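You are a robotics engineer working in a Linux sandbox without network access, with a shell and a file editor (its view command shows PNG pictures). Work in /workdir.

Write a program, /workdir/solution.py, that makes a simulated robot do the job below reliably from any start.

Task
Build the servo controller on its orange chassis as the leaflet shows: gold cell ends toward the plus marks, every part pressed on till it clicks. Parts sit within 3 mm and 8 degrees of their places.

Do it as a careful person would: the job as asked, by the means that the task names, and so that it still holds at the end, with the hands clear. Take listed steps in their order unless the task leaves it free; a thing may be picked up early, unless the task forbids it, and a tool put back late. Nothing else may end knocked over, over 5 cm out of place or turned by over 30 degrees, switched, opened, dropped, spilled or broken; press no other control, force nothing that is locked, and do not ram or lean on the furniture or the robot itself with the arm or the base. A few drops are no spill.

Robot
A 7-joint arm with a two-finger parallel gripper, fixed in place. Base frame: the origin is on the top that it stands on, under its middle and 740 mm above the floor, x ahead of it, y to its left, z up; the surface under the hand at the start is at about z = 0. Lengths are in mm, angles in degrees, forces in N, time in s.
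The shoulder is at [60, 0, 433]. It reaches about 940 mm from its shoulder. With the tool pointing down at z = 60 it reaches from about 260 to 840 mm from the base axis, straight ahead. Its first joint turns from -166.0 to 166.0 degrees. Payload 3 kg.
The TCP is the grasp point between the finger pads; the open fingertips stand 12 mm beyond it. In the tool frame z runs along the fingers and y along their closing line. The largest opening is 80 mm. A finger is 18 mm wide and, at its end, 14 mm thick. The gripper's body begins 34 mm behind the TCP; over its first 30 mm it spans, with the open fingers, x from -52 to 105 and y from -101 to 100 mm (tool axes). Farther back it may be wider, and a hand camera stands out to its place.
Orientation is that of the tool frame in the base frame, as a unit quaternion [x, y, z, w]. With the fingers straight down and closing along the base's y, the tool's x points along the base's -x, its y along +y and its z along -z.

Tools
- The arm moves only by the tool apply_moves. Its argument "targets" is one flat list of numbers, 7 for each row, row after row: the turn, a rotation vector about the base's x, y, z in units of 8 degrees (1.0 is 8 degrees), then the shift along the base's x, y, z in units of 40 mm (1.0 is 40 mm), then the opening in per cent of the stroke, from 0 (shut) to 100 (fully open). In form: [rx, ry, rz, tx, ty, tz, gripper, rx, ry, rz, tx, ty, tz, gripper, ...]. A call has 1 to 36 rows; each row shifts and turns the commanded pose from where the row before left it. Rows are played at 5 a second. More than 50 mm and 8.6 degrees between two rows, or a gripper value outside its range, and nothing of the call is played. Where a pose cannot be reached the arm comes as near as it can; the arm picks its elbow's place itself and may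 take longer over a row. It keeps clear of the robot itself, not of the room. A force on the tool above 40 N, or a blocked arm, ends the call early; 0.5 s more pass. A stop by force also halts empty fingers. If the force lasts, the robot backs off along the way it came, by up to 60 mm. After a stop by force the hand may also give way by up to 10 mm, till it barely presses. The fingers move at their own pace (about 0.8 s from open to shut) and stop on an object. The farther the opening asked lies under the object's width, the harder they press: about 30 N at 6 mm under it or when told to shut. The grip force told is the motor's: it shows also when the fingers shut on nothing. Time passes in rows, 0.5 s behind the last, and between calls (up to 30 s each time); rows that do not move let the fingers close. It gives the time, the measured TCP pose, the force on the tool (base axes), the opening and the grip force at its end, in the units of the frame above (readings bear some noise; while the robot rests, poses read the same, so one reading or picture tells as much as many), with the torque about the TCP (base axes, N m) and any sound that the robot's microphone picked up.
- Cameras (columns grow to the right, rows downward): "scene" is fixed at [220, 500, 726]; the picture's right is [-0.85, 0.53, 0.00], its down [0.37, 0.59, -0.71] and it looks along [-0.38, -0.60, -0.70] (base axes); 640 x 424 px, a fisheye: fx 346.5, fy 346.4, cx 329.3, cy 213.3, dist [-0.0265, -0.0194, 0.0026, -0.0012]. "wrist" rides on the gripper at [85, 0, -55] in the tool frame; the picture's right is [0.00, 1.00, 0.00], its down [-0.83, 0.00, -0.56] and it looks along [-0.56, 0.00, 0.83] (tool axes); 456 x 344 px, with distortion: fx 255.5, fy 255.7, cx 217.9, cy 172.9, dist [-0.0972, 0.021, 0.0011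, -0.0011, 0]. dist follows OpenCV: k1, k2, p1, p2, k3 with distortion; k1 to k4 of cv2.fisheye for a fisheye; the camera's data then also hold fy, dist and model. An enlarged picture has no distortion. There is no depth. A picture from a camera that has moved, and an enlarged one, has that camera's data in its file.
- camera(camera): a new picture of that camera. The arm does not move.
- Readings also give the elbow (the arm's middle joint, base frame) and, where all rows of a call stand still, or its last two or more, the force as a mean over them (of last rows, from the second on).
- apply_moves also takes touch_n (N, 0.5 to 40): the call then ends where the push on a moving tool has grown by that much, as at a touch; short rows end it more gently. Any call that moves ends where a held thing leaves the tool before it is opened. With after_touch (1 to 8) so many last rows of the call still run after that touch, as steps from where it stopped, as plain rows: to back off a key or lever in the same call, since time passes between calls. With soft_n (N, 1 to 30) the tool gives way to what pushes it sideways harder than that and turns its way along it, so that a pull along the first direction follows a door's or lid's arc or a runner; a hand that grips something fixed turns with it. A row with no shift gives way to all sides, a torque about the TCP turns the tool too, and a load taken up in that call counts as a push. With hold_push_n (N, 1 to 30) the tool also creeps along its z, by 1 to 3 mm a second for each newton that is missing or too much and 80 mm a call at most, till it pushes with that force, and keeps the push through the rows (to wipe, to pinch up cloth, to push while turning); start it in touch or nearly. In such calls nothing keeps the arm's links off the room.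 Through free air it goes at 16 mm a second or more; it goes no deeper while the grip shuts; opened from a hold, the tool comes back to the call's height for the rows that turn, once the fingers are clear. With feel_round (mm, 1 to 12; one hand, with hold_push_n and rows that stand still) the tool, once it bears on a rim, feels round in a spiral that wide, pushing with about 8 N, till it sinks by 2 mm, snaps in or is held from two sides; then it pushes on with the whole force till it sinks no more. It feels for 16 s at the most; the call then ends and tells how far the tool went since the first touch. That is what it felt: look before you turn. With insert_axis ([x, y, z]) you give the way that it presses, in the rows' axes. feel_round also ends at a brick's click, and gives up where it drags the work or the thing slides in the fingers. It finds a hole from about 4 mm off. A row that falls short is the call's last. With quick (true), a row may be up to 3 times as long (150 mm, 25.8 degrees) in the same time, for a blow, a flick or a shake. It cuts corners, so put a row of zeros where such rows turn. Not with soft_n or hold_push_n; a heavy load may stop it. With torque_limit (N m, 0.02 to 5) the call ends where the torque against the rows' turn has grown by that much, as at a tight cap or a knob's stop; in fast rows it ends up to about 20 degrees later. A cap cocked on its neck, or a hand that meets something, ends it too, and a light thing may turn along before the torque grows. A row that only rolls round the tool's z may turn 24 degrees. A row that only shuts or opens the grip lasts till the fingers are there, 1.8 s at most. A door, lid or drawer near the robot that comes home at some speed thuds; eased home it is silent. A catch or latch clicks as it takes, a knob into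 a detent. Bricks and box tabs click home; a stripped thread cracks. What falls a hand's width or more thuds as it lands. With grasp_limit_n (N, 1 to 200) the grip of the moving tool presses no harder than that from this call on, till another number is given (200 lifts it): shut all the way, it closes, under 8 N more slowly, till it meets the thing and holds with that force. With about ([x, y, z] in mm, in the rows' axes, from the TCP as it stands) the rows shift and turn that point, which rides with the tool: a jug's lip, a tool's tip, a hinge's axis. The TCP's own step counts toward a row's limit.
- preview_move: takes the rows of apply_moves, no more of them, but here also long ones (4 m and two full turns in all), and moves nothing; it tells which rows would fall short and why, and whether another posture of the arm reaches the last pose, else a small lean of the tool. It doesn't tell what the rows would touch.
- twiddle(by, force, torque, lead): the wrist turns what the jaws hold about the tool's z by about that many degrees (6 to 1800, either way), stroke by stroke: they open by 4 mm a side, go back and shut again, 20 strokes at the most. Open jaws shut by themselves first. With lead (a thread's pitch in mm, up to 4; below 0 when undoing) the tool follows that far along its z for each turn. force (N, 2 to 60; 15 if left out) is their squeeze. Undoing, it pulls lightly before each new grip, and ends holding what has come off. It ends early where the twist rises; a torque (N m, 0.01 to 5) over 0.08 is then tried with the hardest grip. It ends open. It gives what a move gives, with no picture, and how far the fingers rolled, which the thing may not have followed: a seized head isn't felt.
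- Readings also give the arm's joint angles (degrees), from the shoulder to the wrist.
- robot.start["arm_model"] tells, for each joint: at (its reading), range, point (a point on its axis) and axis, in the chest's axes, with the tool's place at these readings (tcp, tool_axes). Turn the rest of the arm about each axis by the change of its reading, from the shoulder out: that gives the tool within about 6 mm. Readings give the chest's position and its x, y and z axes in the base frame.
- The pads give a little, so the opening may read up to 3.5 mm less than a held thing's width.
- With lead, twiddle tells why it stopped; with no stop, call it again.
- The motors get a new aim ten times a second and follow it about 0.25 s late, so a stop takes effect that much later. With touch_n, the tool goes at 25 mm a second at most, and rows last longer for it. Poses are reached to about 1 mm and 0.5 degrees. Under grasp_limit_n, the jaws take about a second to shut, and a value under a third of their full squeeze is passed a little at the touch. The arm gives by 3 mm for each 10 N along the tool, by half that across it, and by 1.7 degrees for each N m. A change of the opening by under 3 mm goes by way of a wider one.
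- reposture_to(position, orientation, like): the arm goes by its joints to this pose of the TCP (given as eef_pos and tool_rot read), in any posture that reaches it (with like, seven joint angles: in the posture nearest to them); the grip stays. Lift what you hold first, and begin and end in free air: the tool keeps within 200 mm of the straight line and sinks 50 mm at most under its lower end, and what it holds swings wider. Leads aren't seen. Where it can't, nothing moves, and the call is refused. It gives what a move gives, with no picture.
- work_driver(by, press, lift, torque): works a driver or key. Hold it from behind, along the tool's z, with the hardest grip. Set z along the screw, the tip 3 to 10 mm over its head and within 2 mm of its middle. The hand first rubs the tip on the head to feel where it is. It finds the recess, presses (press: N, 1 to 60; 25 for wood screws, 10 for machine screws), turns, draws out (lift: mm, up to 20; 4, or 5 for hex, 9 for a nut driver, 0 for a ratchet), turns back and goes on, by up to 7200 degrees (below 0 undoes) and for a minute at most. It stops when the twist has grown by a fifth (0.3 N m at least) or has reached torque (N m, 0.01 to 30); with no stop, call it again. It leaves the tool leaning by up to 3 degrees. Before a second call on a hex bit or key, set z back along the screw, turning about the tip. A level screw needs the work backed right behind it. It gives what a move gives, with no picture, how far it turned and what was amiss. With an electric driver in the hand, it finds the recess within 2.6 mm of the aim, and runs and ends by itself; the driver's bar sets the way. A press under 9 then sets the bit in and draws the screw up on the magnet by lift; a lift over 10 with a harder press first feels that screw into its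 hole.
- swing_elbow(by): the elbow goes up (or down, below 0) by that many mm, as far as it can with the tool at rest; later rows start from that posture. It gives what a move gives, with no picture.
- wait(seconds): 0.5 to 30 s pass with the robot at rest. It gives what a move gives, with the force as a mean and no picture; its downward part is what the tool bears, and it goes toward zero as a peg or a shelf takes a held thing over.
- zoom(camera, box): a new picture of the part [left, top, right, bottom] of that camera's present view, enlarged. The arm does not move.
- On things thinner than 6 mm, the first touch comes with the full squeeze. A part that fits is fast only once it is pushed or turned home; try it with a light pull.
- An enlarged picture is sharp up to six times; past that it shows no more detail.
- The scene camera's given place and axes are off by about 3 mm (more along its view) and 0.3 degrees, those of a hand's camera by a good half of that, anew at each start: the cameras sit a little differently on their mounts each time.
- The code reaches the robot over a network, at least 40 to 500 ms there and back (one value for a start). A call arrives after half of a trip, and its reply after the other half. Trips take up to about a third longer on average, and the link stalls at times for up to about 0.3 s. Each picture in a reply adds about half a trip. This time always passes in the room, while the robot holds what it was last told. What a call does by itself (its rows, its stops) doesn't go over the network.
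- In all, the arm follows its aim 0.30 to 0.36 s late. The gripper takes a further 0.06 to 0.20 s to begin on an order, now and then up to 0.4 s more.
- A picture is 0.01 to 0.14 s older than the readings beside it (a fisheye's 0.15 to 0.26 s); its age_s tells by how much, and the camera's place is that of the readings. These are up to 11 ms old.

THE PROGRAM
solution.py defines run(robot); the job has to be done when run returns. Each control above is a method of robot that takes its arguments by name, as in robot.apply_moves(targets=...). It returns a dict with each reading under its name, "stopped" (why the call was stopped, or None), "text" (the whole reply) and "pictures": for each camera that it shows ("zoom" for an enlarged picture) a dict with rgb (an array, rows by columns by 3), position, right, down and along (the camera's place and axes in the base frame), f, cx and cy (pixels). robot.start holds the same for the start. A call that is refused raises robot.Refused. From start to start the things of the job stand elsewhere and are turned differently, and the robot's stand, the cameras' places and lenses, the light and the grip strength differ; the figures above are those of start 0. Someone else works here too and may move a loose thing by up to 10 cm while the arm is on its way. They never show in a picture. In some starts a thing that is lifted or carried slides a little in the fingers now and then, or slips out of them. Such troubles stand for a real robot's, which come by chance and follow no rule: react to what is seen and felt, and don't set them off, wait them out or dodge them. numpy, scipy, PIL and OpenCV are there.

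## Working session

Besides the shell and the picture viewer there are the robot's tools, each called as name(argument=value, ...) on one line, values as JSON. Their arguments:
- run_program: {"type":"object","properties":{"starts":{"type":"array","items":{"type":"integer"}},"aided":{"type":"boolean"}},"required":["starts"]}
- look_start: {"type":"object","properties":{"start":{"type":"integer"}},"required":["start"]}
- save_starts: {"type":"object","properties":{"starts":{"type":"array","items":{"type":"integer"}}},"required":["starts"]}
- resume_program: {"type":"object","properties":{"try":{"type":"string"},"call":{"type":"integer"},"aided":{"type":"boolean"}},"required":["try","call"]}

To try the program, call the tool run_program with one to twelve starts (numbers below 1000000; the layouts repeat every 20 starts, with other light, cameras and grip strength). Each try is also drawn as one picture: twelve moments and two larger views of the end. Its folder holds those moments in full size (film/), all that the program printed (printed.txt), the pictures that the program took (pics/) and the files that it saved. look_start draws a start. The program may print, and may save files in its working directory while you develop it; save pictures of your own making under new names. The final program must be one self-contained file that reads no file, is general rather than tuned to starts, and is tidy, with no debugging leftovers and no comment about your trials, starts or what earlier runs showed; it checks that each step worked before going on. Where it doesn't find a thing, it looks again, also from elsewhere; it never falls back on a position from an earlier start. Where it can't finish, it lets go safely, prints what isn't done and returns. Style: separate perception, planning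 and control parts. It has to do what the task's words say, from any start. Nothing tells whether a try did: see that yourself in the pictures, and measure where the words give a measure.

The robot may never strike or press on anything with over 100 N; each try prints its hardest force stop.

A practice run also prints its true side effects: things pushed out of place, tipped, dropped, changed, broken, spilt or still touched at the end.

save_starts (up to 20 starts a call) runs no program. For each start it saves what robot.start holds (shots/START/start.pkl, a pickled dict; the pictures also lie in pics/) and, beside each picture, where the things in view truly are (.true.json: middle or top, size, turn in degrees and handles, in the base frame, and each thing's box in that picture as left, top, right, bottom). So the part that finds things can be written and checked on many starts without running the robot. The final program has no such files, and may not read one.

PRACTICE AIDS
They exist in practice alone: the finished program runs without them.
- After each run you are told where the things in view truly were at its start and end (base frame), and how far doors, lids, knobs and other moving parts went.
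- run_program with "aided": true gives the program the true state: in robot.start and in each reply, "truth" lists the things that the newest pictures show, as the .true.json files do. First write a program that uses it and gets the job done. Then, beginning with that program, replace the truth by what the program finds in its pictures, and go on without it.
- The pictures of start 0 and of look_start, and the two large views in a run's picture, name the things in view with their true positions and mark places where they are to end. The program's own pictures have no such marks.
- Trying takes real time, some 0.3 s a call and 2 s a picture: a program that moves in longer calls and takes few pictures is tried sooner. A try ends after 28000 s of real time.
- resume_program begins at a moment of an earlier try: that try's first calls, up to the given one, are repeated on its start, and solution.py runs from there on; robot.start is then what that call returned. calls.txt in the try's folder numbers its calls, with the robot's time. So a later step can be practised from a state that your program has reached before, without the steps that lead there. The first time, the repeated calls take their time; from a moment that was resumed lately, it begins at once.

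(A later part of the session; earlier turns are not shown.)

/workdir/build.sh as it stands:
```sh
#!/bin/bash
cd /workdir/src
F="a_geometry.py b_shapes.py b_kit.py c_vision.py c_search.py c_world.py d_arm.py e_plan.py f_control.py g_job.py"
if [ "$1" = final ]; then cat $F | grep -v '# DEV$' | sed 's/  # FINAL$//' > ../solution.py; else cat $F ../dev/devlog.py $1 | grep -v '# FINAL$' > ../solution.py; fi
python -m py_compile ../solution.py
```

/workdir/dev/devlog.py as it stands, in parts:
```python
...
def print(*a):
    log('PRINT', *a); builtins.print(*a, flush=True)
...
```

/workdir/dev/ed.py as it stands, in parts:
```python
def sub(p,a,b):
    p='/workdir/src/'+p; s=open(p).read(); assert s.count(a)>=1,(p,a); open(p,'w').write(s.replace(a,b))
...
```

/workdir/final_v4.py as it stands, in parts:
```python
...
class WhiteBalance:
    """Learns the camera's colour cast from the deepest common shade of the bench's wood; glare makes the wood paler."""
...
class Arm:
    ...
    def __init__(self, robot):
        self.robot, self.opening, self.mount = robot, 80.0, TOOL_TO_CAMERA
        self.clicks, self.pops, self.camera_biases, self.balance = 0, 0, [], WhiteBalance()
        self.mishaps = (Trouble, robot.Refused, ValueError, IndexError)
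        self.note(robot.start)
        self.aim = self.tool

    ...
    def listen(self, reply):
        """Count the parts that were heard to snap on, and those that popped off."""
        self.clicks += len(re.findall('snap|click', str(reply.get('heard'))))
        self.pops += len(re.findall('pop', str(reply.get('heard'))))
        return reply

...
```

View /workdir/dev/m.png

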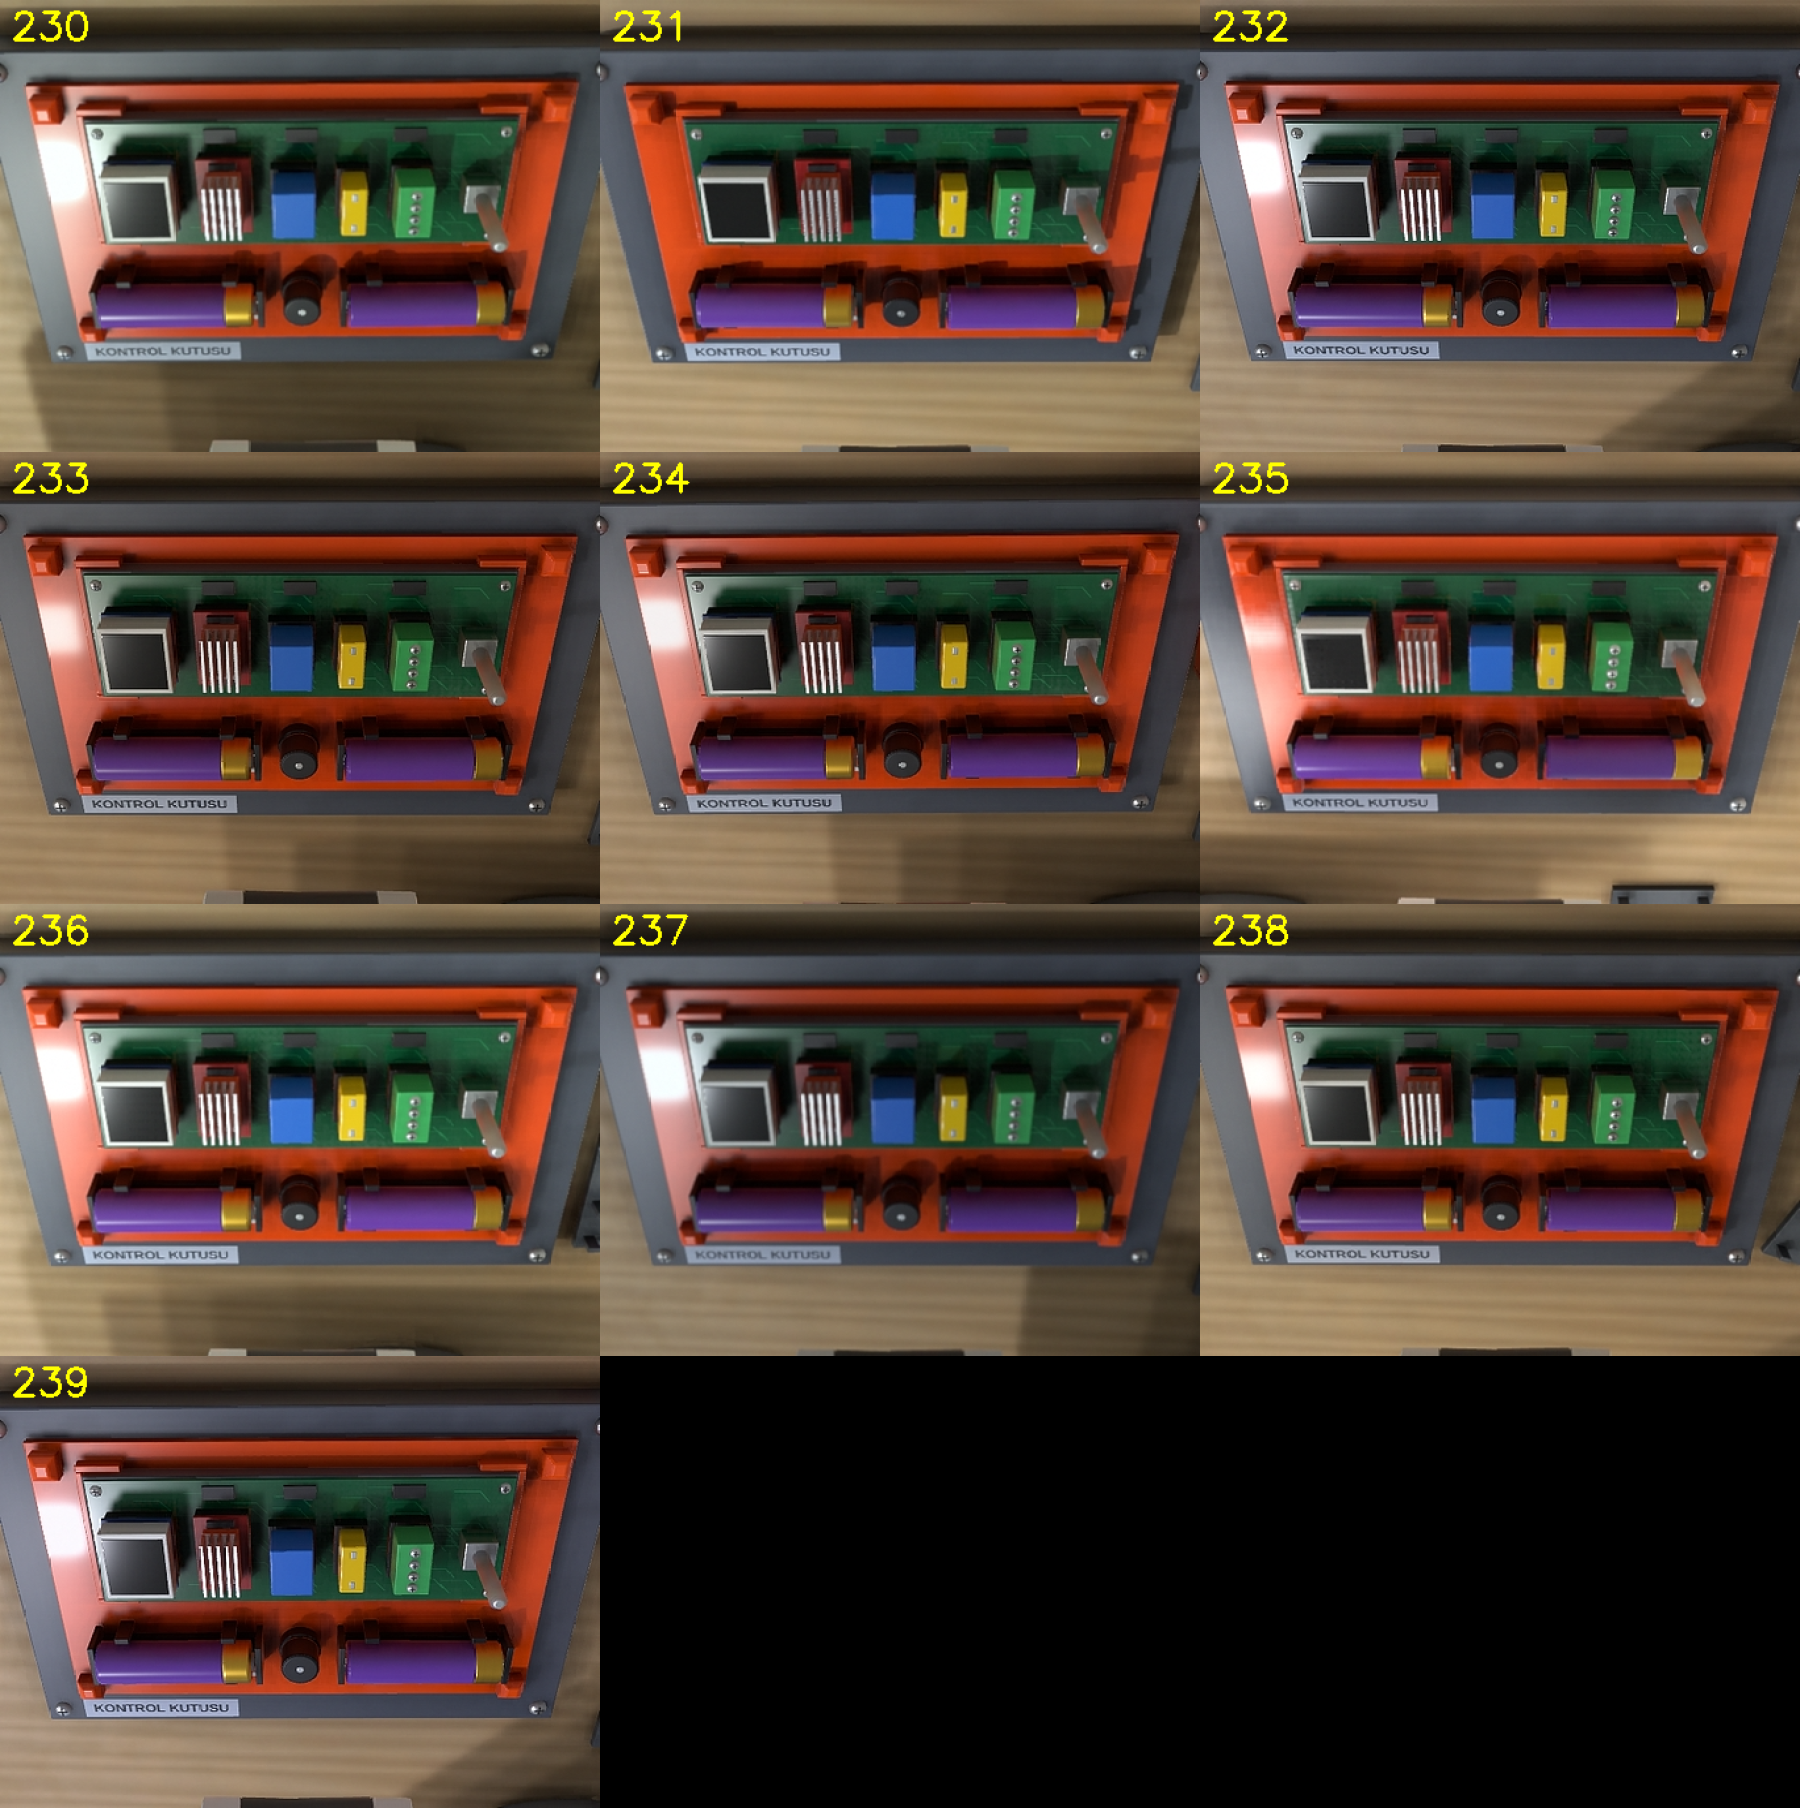

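View /workdir/runs/068_start231/film.png

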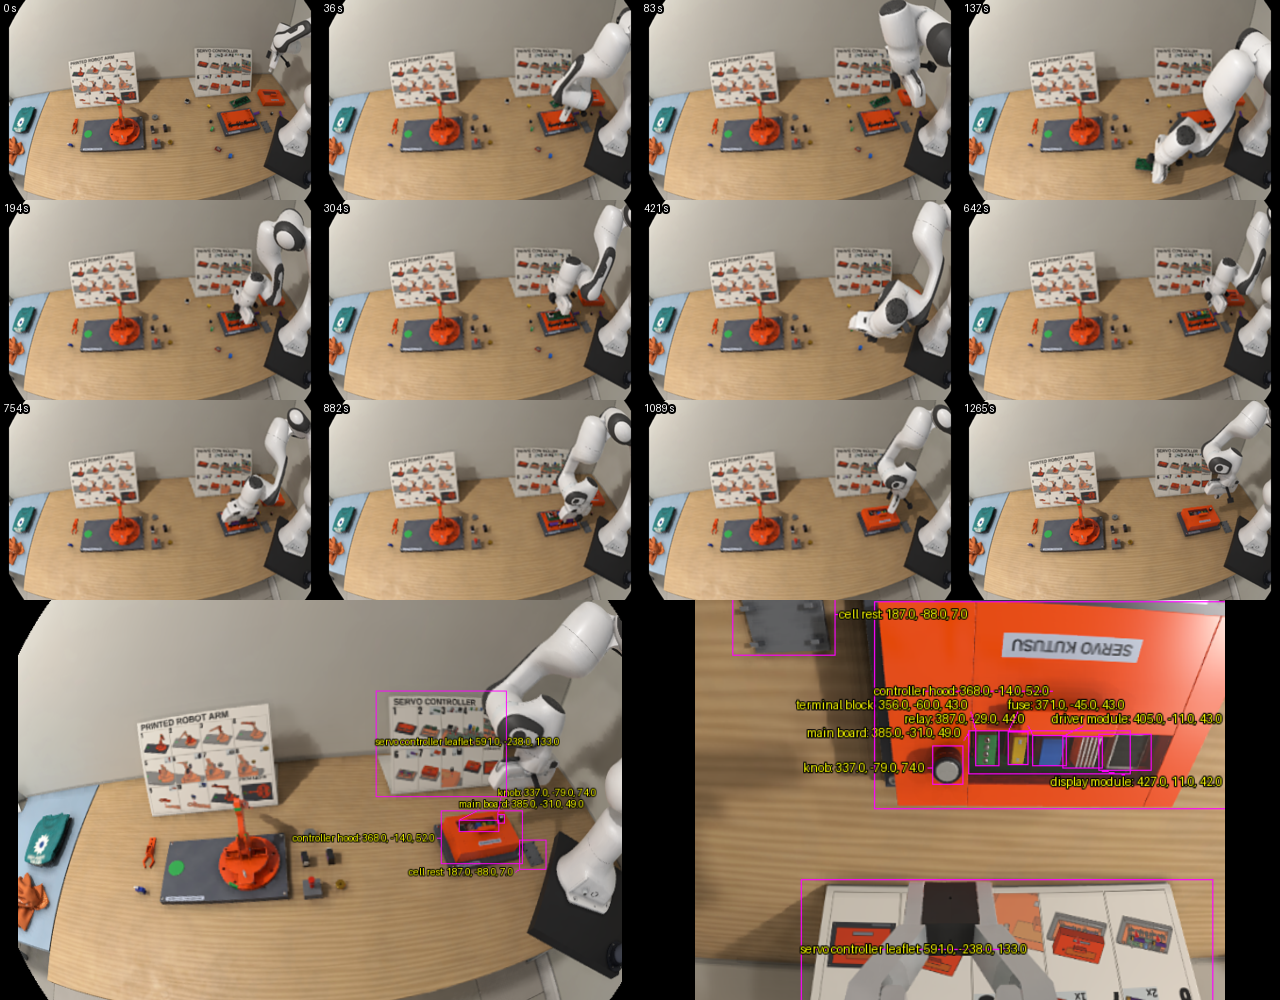

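```bash
cd /workdir; sed -n 1886,2100p solution.py; sed -n 690,822p runs/068_start231/calls.txt | awk '{printf "%s:%s:%s  ", $1,$2,substr($4,1,4)}'
```

```text
    def retire(self):
        """End with empty fingers, well above the work."""
        arm = self.arm
        try:
            self.recover()
        except arm.mishaps:
            if self.hold:
                arm.move(shifted(arm.aim, z=-arm.aim[2, 3]), step=10, touch_n=3)
                arm.move(opening=arm.width + RELEASE, rests=2)
        arm.move(shifted(arm.aim, z=max(180 - arm.aim[2, 3], 0)), step=12)

    def recover(self):
        """Rise clear of the work and set down what the fingers still hold; what does not come along is left."""
        arm, hold, began = self.arm, self.hold, self.arm.tool
        above = shifted(arm.aim, z=max(150 - arm.aim[2, 3], 0))
        risen = arm.move(above, step=12, rests=4)
        if hold and (not risen or arm.width < hold.width - 4):
            print(f'The {hold.part.name} is no longer in the fingers.')
            hold.part.last_seen, self.hold = began @ inv(hold.grasp), None
            arm.move(opening=hold.width + RELEASE, rests=2)
            arm.move(above, step=12)
        elif hold:
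            self.park()

    def study(self, part, slack=6.0):
        """A new enlarged picture of a part."""
        self.arm.look()
        view = self.arm.zoom(carry(part.place, part.shape.middle + (part.shape.size / 2 + slack) * CUBE))
        view.screens = self.bench.screens(part, part.place[:3, 3])
        return view

    def close_in(self, part, strokes):
        """Come down over the part, looking twice; returns the tool's poses down to the grip, or None if it moved."""
        arm, bench, planned = self.arm, self.bench, part.place
        stroke = arm.travel(strokes, bench.room())
        arm.go(stroke.poses[0], stroke.opening)
        views = [self.study(part, 12)]
        score, place = relocate(views[0], part.shape, planned)
        if score < 0.5:
            print(f'The {part.name} is not where it was.')
            return bench.note(part, None)
        bench.note(part, place)
        if apart(part.place, planned) > 8 or norm(turn_between(planned, part.place)) > 12:
            return bench.map_out()
        run = inv(planned) @ stroke.poses
        arm.go(part.place @ run[2], touch_n=6)
        views.append(self.study(part))
        place = refine(part.shape, part.place, views, (2, 1.5, 1, 0.6), (0, 1, 2, 5))
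        place = refine(part.shape, bench.settled(part.shape, place), views, (1.5, 1, 0.6))
        if likeness(views[1], part.shape, place) < 0.5 and views[1].unscreened(carry(place, part.shape.middle))[0]:
            arm.go(stroke.poses[0])
            return bench.note(part, place if score > GOOD else None)
        part.place = place
        return place @ run

    def take(self, part, strokes):
        """Go down to the part, grip it and lift it; tells whether it was still there to be taken."""
        arm, poses = self.arm, self.close_in(part, strokes)
        if poses is None:
            return False
        opening = arm.opening
        if not (arm.move(poses[-2], touch_n=6) and arm.move(poses[-1], step=3, touch_n=4)):
            arm.move(poses[-2])
            arm.move(poses[0])
            raise Trouble('the fingers met something')
        arm.move(opening=0, rests=3, grasp_limit_n=6)
        arm.move(rests=3, grasp_limit_n=200)
        part.place = squeezed(part.shape, part.place, arm.tool)[0]
        view = self.study(part)
        place = squeezed(part.shape, relocate(view, part.shape, part.place, (0, 1))[1], view.tool)[0]
        if arm.width < (SHAFT / 2 if part.shape is BOARD else min(0.6 * part.shape.size.min(), part.width - 4)):
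            arm.move(opening=opening, rests=2)
            arm.move(poses[-2])
            arm.move(poses[0])
            raise Trouble('the fingers shut on nothing')
        self.hold, seated = Hold(part, place, inv(place) @ view.tool, arm.width), self.bench.in_seat(part)
        self.bench.note(part, None)
        arm.go(poses[-2], step=3 if seated else 6)
        if seated:
            self.draw_out(poses)
        arm.go(poses[0])
        arm.clicks = 0
        return True

    def draw_out(self, poses):
        """Feel that a part that was lifted from its seat has come off alone; else put it back."""
        arm, hold = self.arm, self.hold
        arm.go(shifted(poses[-2], z=3), rests=3)
        if arm.force[2] < -HEAVIEST:
            arm.move(poses[-1], step=2, touch_n=4)
            self.let_go(RELEASE + 1)
            self.bench.note(hold.part, hold.rest)
            hold.part.fitted = arm.pops > 0
            arm.go(poses[0])
            raise Trouble('it is fast to something else')

    def check_hold(self):
        if self.arm.width < self.hold.width - 4:
            raise Trouble('the fingers have shut')

    def park(self, keep_off=Boxes()):
        """Set the held part down on a free spot."""
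        arm, hold = self.arm, self.hold
        strokes, _ = plan_parking(hold.part, hold.grasp, hold.rest, self.bench, arm.posture, keep_off)
        stroke = arm.travel(strokes, self.bench.room(), hold.load)
        self.check_hold()
        if arm.move(stroke.poses[-2], touch_n=3):
            arm.move(shifted(stroke.poses[-1], z=-3), step=1.5, touch_n=2.5)
        self.let_go(12)
        self.bench.note(hold.part, stroke.target)
        arm.go(shifted(arm.aim, z=12))
        arm.go(stroke.poses[0])
        self.mend()
        if tilt(hold.rest) > 8:
            self.bench.note(hold.part, None)

    def let_go(self, by):
        self.check_hold()
        self.hold = None
        self.arm.move(opening=self.arm.width + by, rests=2)

    def fetch(self, part, keep_off=Boxes(), depth=2):
        """Move a part to a spot from which it can be taken to its seat; or first one that is in its way."""
        picks = plan_fetch(part, self.bench, self.arm.posture, keep_off)
        if not picks and not depth:
            raise Trouble('there is no room to take it')
        if not picks:
            other, needed = in_the_way(part, self.bench, self.arm.posture)
            print(f'The {other.name} is in the way of the {part.name}.')
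            self.fetch(other, keep_off + needed, depth - 1)
        elif self.take(part, picks):
            self.park(keep_off)

    def seat(self, part):
        """Lower the held part into its seat, let go of it there, and press it on."""
        arm, bench, hold = self.arm, self.bench, self.hold
        centred = hold.grasp @ pose((0, carry(inv(hold.grasp), part.tip)[1], 0))
        stroke = arm.travel(plan_seating(part, centred, part.drop + 0.5, bench, arm.posture), bench.room(), hold.load)
        goal = stroke.target @ centred
        arm.go(shifted(goal, z=LINE_UP), touch_n=4)
        self.find_way_in(part, goal)
        self.let_go(RELEASE + 1)
        bench.note(part, stroke.target)
        arm.go(shifted(arm.aim, z=20), step=7)
        arm.go(shifted(goal, z=HOVER))
        if part.shape is KNOB and arm.pops and not arm.clicks:
            raise Trouble('the board has popped off under it')
        return self.press_on(part)

    def find_way_in(self, part, goal):
        """Lower the held part till it is just over its seat; where it meets a rim, lift it and try beside that."""
        arm, hole = self.arm, Hole()
        for _ in range(FEELERS):
            down = arm.ease_down(goal[2, 3] + part.drop, part.drag)
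            self.check_hold()
            if arm.pops and not arm.clicks:
                raise Trouble('another part has popped off')
            if down:
                return
            hole.missed((arm.tool - goal)[:2, 3], arm.force[:2])
            above = arm.tool[2, 3] - goal[2, 3] + 2
            arm.go(shifted(arm.aim, z=goal[2, 3] + above - arm.aim[2, 3]))
            arm.go(shifted(goal, *hole.likeliest(), above), rests=2)
        raise Trouble('it found no way in')

    def press_on(self, part):
        """Press a part that lies in its seat till it clicks, unless it has done so."""
        if not self.arm.clicks:
            self.press(part)
        if not self.arm.clicks:
            raise Trouble('it did not click')
        part.place = nearest_alike(part.shape, self.bench.chassis @ part.seat, part.place)
        part.fitted, self.arm.clicks = True, 0
        return True

    def mend(self):
        """If parts were heard to pop off, press the fitted ones till as many have clicked; tells whether they have."""
        arm, fitted = self.arm, [part for part in self.bench.parts if part.fitted]
        for part in fitted + fitted[:1]:
            if arm.pops > 0:
                arm.clicks = 0
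                self.press(part)
                arm.pops -= arm.clicks
        mended, arm.pops, arm.clicks = arm.pops <= 0, 0, 0
        return mended

    def press(self, part):
        """Press on a part with the shut fingertips; gently, as a hard push near an end of the board levers that off."""
        arm, strokes = self.arm, plan_press(part, self.bench, self.arm.posture)
        if not strokes:
            return
        arm.go(opening=0)
        stroke = arm.travel(strokes, self.bench.room())
        arm.go(shifted(stroke.poses[-1], z=14), touch_n=4)
        arm.move(shifted(stroke.poses[-1], z=4), step=1, rests=2, touch_n=2)
        arm.ease_down(stroke.poses[-1][2, 3] - 7, part.drag + 3)
        arm.move(stroke.poses[0])


def run(robot):
    arm = Arm(robot)
    bench = Bench(arm.tool[:2, 3], robot.start['pictures']['scene']['position'])
    scout = Scout(arm, bench)
    fitter = Fitter(arm, bench, scout)
    try:
        scout.survey()
        scout.measure_chassis()
        scout.take_stock()
        for part in bench.parts:
            fitter.fit(part)
    except arm.mishaps as trouble:
        print(f'Giving up: {trouble}.')
    fitter.retire()
    left = [part.name for part in bench.parts if not part.fitted]
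    print(f'Not fitted: {", ".join(left)}.' if left else 'The servo controller is built.')
690:997.4:repo  691:998.7:appl  692:998.8:came  693:999.0:zoom  694:1001.6:appl  695:1001.7:came  696:1001.9:zoom  697:1003.6:appl  698:1005.1:appl  699:1008.0:appl  700:1009.6:appl  701:1009.7:came  702:1009.9:zoom  703:1011.1:appl  704:1012.5:appl  705:1015.6:repo  706:1018.9:repo  707:1022.0:appl  708:1023.3:appl  709:1024.6:appl  710:1026.0:appl  711:1027.3:appl  712:1028.7:appl  713:1030.0:appl  714:1031.3:appl  715:1032.7:appl  716:1034.0:appl  717:1035.4:appl  718:1036.7:appl  719:1038.0:appl  720:1039.4:appl  721:1040.9:appl  722:1042.2:appl  723:1043.4:appl  724:1044.9:appl  725:1045.9:repo  726:1048.5:appl  727:1051.6:appl  728:1053.0:appl  729:1054.3:appl  730:1055.6:appl  731:1057.0:appl  732:1058.3:appl  733:1060.6:appl  734:1062.2:repo  735:1064.8:appl  736:1067.9:appl  737:1069.3:appl  738:1070.6:appl  739:1071.9:appl  740:1073.3:appl  741:1074.6:appl  742:1076.0:appl  743:1077.3:appl  744:1078.7:appl  745:1080.0:appl  746:1081.3:appl  747:1082.4:appl  748:1083.8:repo  749:1086.3:appl  750:1089.5:appl  751:1090.8:appl  752:1092.2:appl  753:1093.5:appl  754:1094.8:appl  755:1096.2:appl  756:1097.5:appl  757:1098.9:appl  758:1100.2:appl  759:1102.2:appl  760:1106.7:repo  761:1108.0:appl  762:1108.1:came  763:1108.3:zoom  764:1110.9:appl  765:1111.0:came  766:1111.2:zoom  767:1112.9:appl  768:1114.4:appl  769:1117.1:appl  770:1118.7:appl  771:1118.8:came  772:1119.0:zoom  773:1120.7:appl  774:1122.2:appl  775:1123.5:appl  776:1126.7:repo  777:1128.6:repo  778:1131.9:appl  779:1134.5:appl  780:1136.0:appl  781:1137.1:appl  782:1138.4:appl  783:1140.1:appl  784:1141.6:repo  785:1144.1:repo  786:1146.7:appl  787:1149.8:appl  788:1151.1:appl  789:1152.5:appl  790:1153.8:appl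  791:1155.1:appl  792:1156.5:appl  793:1158.5:appl  794:1160.2:repo  795:1162.7:appl  796:1165.9:appl  797:1167.2:appl  798:1168.6:appl  799:1169.9:appl  800:1171.2:appl  801:1172.6:appl  802:1173.9:appl  803:1175.3:appl  804:1176.6:appl  805:1177.7:appl  806:1179.0:repo  807:1181.6:appl  808:1184.7:appl  809:1186.1:appl  810:1187.4:appl  811:1188.8:appl  812:1190.1:appl  813:1191.4:appl  814:1192.8:appl  815:1194.1:appl  816:1195.5:appl  817:1197.2:appl  818:1200.3:repo  819:1202.0:repo  820:1203.3:appl  821:1203.4:came  822:1203.6:zoom  
```

```bash
cd /workdir; ls runs/068_start231; grep -n "def plan_press" -A22 final_v4.py; grep -n "def ease_down" -A32 final_v4.py; cat > solution.py <<'E'
def run(robot):
    s = robot.start
    print({k: s.get(k) for k in ('t', 'eef_pos', 'wrist_force', 'mean force', 'gripper_width', 'heard', 'stopped')})
E
```

```text
calls.txt
film
film.png
pics
printed.txt
solution.py
1321:def plan_press(part, bench, near):
1322-    """Strokes that bring the shut fingertips straight down on the first of a part's tops that they can get to."""
1323-    room, now = bench.room(part, fine=True) + part.shape.boxes.at(shifted(part.place, z=-1.5)), link_frames(near)[0, 7]
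1324-    for top in part.tops:
1325-        strokes = []
1326-        for yaw, pitch in itertools.product(range(0, 360, 45), (0, 10, -10, 20, -20)):
1327-            T = part.place @ grasp_at(carry(pose(top, yaw), (-9 * np.sign(pitch), 0, 0)), yaw, pitch)
1328-            cost = 2 * abs(pitch) + 0.1 * norm(turn_between(now, T))
1329-            strokes += clear_stroke([shifted(T, z=z) for z in (HOVER - 15, 30, 0)], 0, 0, room, cost, snug=0.2)
1330-        if strokes := cheapest(strokes, bench.room(), near, wanted=3):
1331-            return strokes
1332-    return []
1333-
1334-
1335-class Hole:
1336-    """Where the way into a seat may lie, as chances on a grid round the place where it was thought to be."""
1337-    OFFSETS = np.stack(np.meshgrid(*[np.arange(-4, 4.1, 0.2)] * 2), -1)
1338-
1339-    def __init__(self):
1340-        squares = dot(self.OFFSETS, self.OFFSETS)
1341-        self.chances = np.exp(-squares / (2 * 0.5 ** 2)) + 0.06 * np.exp(-squares / (2 * 1.3 ** 2))
1342-
1343-    def missed(self, offset, push):
1592:    def ease_down(self, level, most):
1593-        """Step down to a level or a click, giving way to side forces; tells whether it took less than most newtons."""
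1594-        unloaded = self.force[2]
1595-        while self.tool[2, 3] > level + 0.5 and not self.clicks:
1596-            if self.force[2] - unloaded > most or self.aim[2, 3] < level - 0.4 * most - 2:
1597-                return False
1598-            side = norm(self.force[:2])
1599-            give = unit(self.force[:2]) * min(0.2 * side, 0.6) * (side > 0.8)
1600-            if not self.move(shifted(self.aim, *give, -0.9), rests=2):
1601-                return False
1602-        return True
1603-
1604-    def swing(self, goal, longest=70.0):
1605-        """Go to a posture on the straight way in joint space, in legs short enough for the robot to keep to it."""
1606-        change = abs(goal - self.posture) * (1, 1, 1, 1, 1, 1, 0.55)
1607-        for q in np.linspace(self.posture, goal, int(change.max() / longest) + 2)[1:]:
1608-            T = link_frames(q)[0, 7]
1609-            try:
1610-                self.note(self.robot.reposture_to(
1611-                    position=T[:3, 3].tolist(), orientation=Rotation.from_matrix(T[:3, :3]).as_quat().tolist(),
1612-                    like=q.tolist()))
1613-            except self.robot.Refused:
1614-                if longest > 10:
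1615-                    self.swing(q, longest / 3)
1616-                elif not self.move(T):
1617-                    raise Trouble('the arm found no way')
1618-                continue
1619-            self.aim = self.tool if self.stop else T
1620-            if self.stop:
1621-                raise Trouble(f'the arm was stopped: {self.stop}')
1622-
1623-    def travel(self, strokes, room, load=Boxes()):
1624-        """Go to where the first of the strokes that can be got to begins, and return that stroke."""
```

resume_program(try="068_start231", call=816, aided=true)

```text
start 231: the program ran to its end; ended at 1196 s after 0 calls; force stops 0; side effects: none; picture: runs/069_start231/film.png
truly, at the start (base frame, mm): main board middle [412.0, -173.0, 26.0], turned 59.0 degrees; display module middle [695.0, 46.0, 9.0], turned 14.0 degrees; driver module middle [394.0, 220.0, 11.0], turned -88.0 degrees; relay middle [321.0, 222.0, 11.0], turned 20.0 degrees; fuse middle [569.0, 1.0, 10.0], turned 75.0 degrees; terminal block middle [478.0, 134.0, 10.0], turned 6.0 degrees; buzzer middle [507.0, 94.0, 9.0], turned 105.0 degrees; lithium cell middle [98.0, -255.0, 9.0], turned 118.0 degrees; lithium cell middle [281.0, -145.0, 9.0], turned -129.0 degrees; controller hood middle [209.0, -363.0, 29.0], turned -142.0 degrees; servo controller leaflet middle [591.0, -238.0, 133.0], turned -135.0 degrees; cell rest middle [187.0, -88.0, 7.0], turned -135.0 degrees
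truly, at the end (base frame, mm): main board middle [385.0, -31.0, 49.0], turned -135.0 degrees; display module middle [427.0, 11.0, 42.0], turned 45.0 degrees; driver module middle [405.0, -11.0, 43.0], turned -135.0 degrees; relay middle [387.0, -29.0, 44.0], turned 45.0 degrees; fuse middle [371.0, -45.0, 43.0], turned 45.0 degrees; terminal block middle [356.0, -60.0, 43.0], turned 45.0 degrees; controller hood middle [368.0, -14.0, 52.0], turned -135.0 degrees; knob middle [310.0, -256.0, 9.0], turned 125.0 degrees; cell rest middle [187.0, -88.0, 7.0], turned -135.0 degrees; servo controller leaflet middle [591.0, -238.0, 133.0], turned -135.0 degrees
{'t': 1195.8, 'eef_pos': [337.1, -80.6, 146.9], 'wrist_force': [-0.6, 0.0, -1.1], 'mean force': None, 'gripper_width': 0.0, 'heard': None, 'stopped': None}
```

resume_program(try="068_start231", call=815, aided=true)

```text
start 231: the program ran to its end; ended at 1195 s after 0 calls; force stops 0; side effects: ctl main is still touched; picture: runs/070_start231/film.png
truly, at the start (base frame, mm): main board middle [412.0, -173.0, 26.0], turned 59.0 degrees; display module middle [695.0, 46.0, 9.0], turned 14.0 degrees; driver module middle [394.0, 220.0, 11.0], turned -88.0 degrees; relay middle [321.0, 222.0, 11.0], turned 20.0 degrees; fuse middle [569.0, 1.0, 10.0], turned 75.0 degrees; terminal block middle [478.0, 134.0, 10.0], turned 6.0 degrees; buzzer middle [507.0, 94.0, 9.0], turned 105.0 degrees; lithium cell middle [98.0, -255.0, 9.0], turned 118.0 degrees; lithium cell middle [281.0, -145.0, 9.0], turned -129.0 degrees; controller hood middle [209.0, -363.0, 29.0], turned -142.0 degrees; servo controller leaflet middle [591.0, -238.0, 133.0], turned -135.0 degrees; cell rest middle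 [187.0, -88.0, 7.0], turned -135.0 degrees
truly, at the end (base frame, mm): main board middle [385.0, -31.0, 49.0], turned -135.0 degrees; display module middle [427.0, 11.0, 42.0], turned 45.0 degrees; driver module middle [405.0, -11.0, 43.0], turned -135.0 degrees; relay middle [387.0, -29.0, 44.0], turned 45.0 degrees; fuse middle [371.0, -45.0, 43.0], turned 45.0 degrees; terminal block middle [356.0, -60.0, 43.0], turned 45.0 degrees; controller hood middle [368.0, -14.0, 52.0], turned -135.0 degrees; cell rest middle [187.0, -88.0, 7.0], turned -135.0 degrees; servo controller leaflet middle [591.0, -238.0, 133.0], turned -135.0 degrees
{'t': 1194.5, 'eef_pos': [336.7, -78.7, 87.2], 'wrist_force': [-0.8, 0.3, 8.6], 'mean force': [0.04, 0.21, 9.58], 'gripper_width': 0.1, 'heard': None, 'stopped': None}
```

```bash
cd /workdir; cat > solution.py <<'E'
import numpy as np
def run(robot):
    def show(tag, s):
        print(tag, {k: s.get(k) for k in ('eef_pos', 'mean force', 'gripper_width', 'heard', 'stopped')})
    def rows(d, g, n=1, rests=0):
        return [0, 0, 0, d[0] / 40 / n, d[1] / 40 / n, d[2] / 40 / n, g] * n + [0, 0, 0, 0, 0, 0, g] * rests
    s = robot.start
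    print(s['tool_rot'])
    d = np.array([337.0, -78.9, 100]) - s['eef_pos']
    show('over', robot.apply_moves(targets=rows(d, 25, 4, 3)))
    show('down', robot.apply_moves(targets=rows((0, 0, -19), 25, 10, 3), touch_n=3))
    show('grip', robot.apply_moves(targets=rows((0, 0, 0), 0, 1, 6)))
    for i in range(7):
        show('pull', robot.apply_moves(targets=rows((0, 0, 0.8), 0, 1, 4)))
E
```

```text
(no output)
```

resume_program(try="068_start231", call=816, aided=true)

```text
start 231: the program ran to its end; ended at 1216 s after 10 calls; force stops 0; side effects: ctl main is still touched; picture: runs/071_start231/film.png
truly, at the start (base frame, mm): main board middle [412.0, -173.0, 26.0], turned 59.0 degrees; display module middle [695.0, 46.0, 9.0], turned 14.0 degrees; driver module middle [394.0, 220.0, 11.0], turned -88.0 degrees; relay middle [321.0, 222.0, 11.0], turned 20.0 degrees; fuse middle [569.0, 1.0, 10.0], turned 75.0 degrees; terminal block middle [478.0, 134.0, 10.0], turned 6.0 degrees; buzzer middle [507.0, 94.0, 9.0], turned 105.0 degrees; lithium cell middle [98.0, -255.0, 9.0], turned 118.0 degrees; lithium cell middle [281.0, -145.0, 9.0], turned -129.0 degrees; controller hood middle [209.0, -363.0, 29.0], turned -142.0 degrees; servo controller leaflet middle [591.0, -238.0, 133.0], turned -135.0 degrees; cell rest middle [187.0, -88.0, 7.0], turned -135.0 degrees
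truly, at the end (base frame, mm): main board middle [384.0, -30.0, 54.0], turned -135.0 degrees; display module middle [427.0, 12.0, 45.0], turned 45.0 degrees; driver module middle [405.0, -10.0, 47.0], turned -135.0 degrees; relay middle [386.0, -28.0, 48.0], turned 44.0 degrees; fuse middle [371.0, -43.0, 48.0], turned 44.0 degrees; terminal block middle [355.0, -59.0, 48.0], turned 44.0 degrees; controller hood middle [368.0, -14.0, 52.0], turned -135.0 degrees; cell rest middle [187.0, -88.0, 7.0], turned -135.0 degrees; servo controller leaflet middle [591.0, -238.0, 133.0], turned -135.0 degrees
[0.0, 1.0, -0.003, 0.001]
over {'eef_pos': [337.5, -76.5, 100.1], 'mean force': [-0.02, -0.32, -0.08], 'gripper_width': 20.0, 'heard': None, 'stopped': None}
down {'eef_pos': [337.5, -75.8, 80.5], 'mean force': [-0.02, -0.36, -0.43], 'gripper_width': 20.0, 'heard': None, 'stopped': None}
grip {'eef_pos': [337.8, -77.7, 80.4], 'mean force': [-0.01, -3.32, 2.27], 'gripper_width': 4.9, 'heard': None, 'stopped': None}
pull {'eef_pos': [337.9, -77.8, 80.3], 'mean force': [0.39, -4.75, 0.32], 'gripper_width': 4.9, 'heard': None, 'stopped': None}
pull {'eef_pos': [338.0, -78.0, 80.3], 'mean force': [2.05, -3.69, -5.54], 'gripper_width': 4.9, 'heard': None, 'stopped': None}
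pull {'eef_pos': [338.0, -78.0, 80.3], 'mean force': [2.23, -3.5, -6.35], 'gripper_width': 4.9, 'heard': None, 'stopped': None}
pull {'eef_pos': [337.7, -76.9, 83.2], 'mean force': [1.52, -1.77, -0.31], 'gripper_width': 4.9, 'heard': 'pop', 'stopped': None}
pull {'eef_pos': [337.9, -76.6, 85.0], 'mean force': [1.4, -1.42, -1.52], 'gripper_width': 4.9, 'heard': None, 'stopped': None}
pull {'eef_pos': [337.4, -76.4, 85.9], 'mean force': [0.98, -1.44, -0.4], 'gripper_width': 4.9, 'heard': None, 'stopped': None}
pull {'eef_pos': [337.5, -76.3, 85.9], 'mean force': [0.97, -1.48, 0.05], 'gripper_width': 4.9, 'heard': None, 'stopped': None}
```

```bash
cd /workdir; cp final_v4.py solution.py; cmp solution.py runs/068_start231/solution.py && echo restored
```

```text
restored
```

```bash
cd /workdir; cp -r src src_bak13; ls src; grep -n "self.clicks, self.pops, self.camera_biases" src/*; grep -n "servo controller is built" src/*; cd dev; cat ed.py; F=$(basename $(grep -l "self.clicks, self.pops, self.camera_biases" ../src/*.py)); G=$(basename $(grep -l "servo controller is built" ../src/*.py)); python - "$F" "$G" <<'E'
import sys
from ed import *
F,G=sys.argv[1:]
sub(F,"""        self.clicks, self.pops, self.camera_biases, self.balance = 0, 0, [], WhiteBalance()
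""","""        self.clicks, self.pops, self.parts_fast = 0, 0, 0
        self.camera_biases, self.balance = [], WhiteBalance()
""")
sub(F,'''        """Count the parts that were heard to snap on, and those that popped off."""
        self.clicks += len(re.findall('snap|click', str(reply.get('heard'))))
        self.pops += len(re.findall('pop', str(reply.get('heard'))))
''','''        """Count the parts that were heard to snap on, those that popped off, and how many that leaves fast in all."""
        clicks, pops = (len(re.findall(sound, str(reply.get('heard')))) for sound in ('snap|click', 'pop'))
        self.clicks += clicks
        self.pops += pops
        self.parts_fast += clicks - pops
''')
sub(G,"""    print(f'Not fitted: {", ".join(left)}.' if left else 'The servo controller is built.')
""","""    if left:
        print(f'Not fitted: {", ".join(left)}.')
    elif arm.parts_fast < len(bench.parts):
        print('All parts are in place, but one that popped off was not heard to click again.')
    else:
        print('The servo controller is built.')
""")
E
cd ..; ./build.sh final; cp solution.py final_v5.py; awk 'length>120' solution.py; diff final_v4.py final_v5.py; python -c "import solution; print('ok')"; python -m pyflakes solution.py 2>&1 | head
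```

```text
a_geometry.py
b_kit.py
b_shapes.py
c_search.py
c_vision.py
c_world.py
d_arm.py
e_plan.py
f_control.py
g_job.py
src/f_control.py:15:        self.clicks, self.pops, self.camera_biases, self.balance = 0, 0, [], WhiteBalance()
src/g_job.py:469:    print(f'Not fitted: {", ".join(left)}.' if left else 'The servo controller is built.')
def sub(p,a,b):
    p='/workdir/src/'+p; s=open(p).read(); assert s.count(a)>=1,(p,a); open(p,'w').write(s.replace(a,b))
def span(p,a,b,new):
    p='/workdir/src/'+p; s=open(p).read(); i=s.index(a); j=s.index(b,i) if b else len(s); open(p,'w').write(s[:i]+new+s[j:])
1548c1548,1549
<         self.clicks, self.pops, self.camera_biases, self.balance = 0, 0, [], WhiteBalance()
---
>         self.clicks, self.pops, self.parts_fast = 0, 0, 0
>         self.camera_biases, self.balance = [], WhiteBalance()
1561,1563c1562,1566
<         """Count the parts that were heard to snap on, and those that popped off."""
<         self.clicks += len(re.findall('snap|click', str(reply.get('heard'))))
<         self.pops += len(re.findall('pop', str(reply.get('heard'))))
---
>         """Count the parts that were heard to snap on, those that popped off, and how many that leaves fast in all."""
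>         clicks, pops = (len(re.findall(sound, str(reply.get('heard')))) for sound in ('snap|click', 'pop'))
>         self.clicks += clicks
>         self.pops += pops
>         self.parts_fast += clicks - pops
2100c2103,2108
<     print(f'Not fitted: {", ".join(left)}.' if left else 'The servo controller is built.')
---
>     if left:
>         print(f'Not fitted: {", ".join(left)}.')
>     elif arm.parts_fast < len(bench.parts):
>         print('All parts are in place, but one that popped off was not heard to click again.')
>     else:
>         print('The servo controller is built.')
ok
python3.13: No module named pyflakes
```

```bash
cd /workdir; cmp solution.py final_v5.py && echo "solution = v5"; ls runs | tail -4; grep -n "listen(" solution.py
```

```text
solution = v5
068_start239
069_start231
070_start231
071_start231
1559:        return self.listen(reply)
1561:    def listen(self, reply):
1641:        picture = self.listen(self.robot.camera(camera='wrist'))['pictures']['wrist']
1658:        reply = self.listen(self.robot.zoom(camera='wrist', box=np.r_[middle - half, middle + half].tolist()))
```

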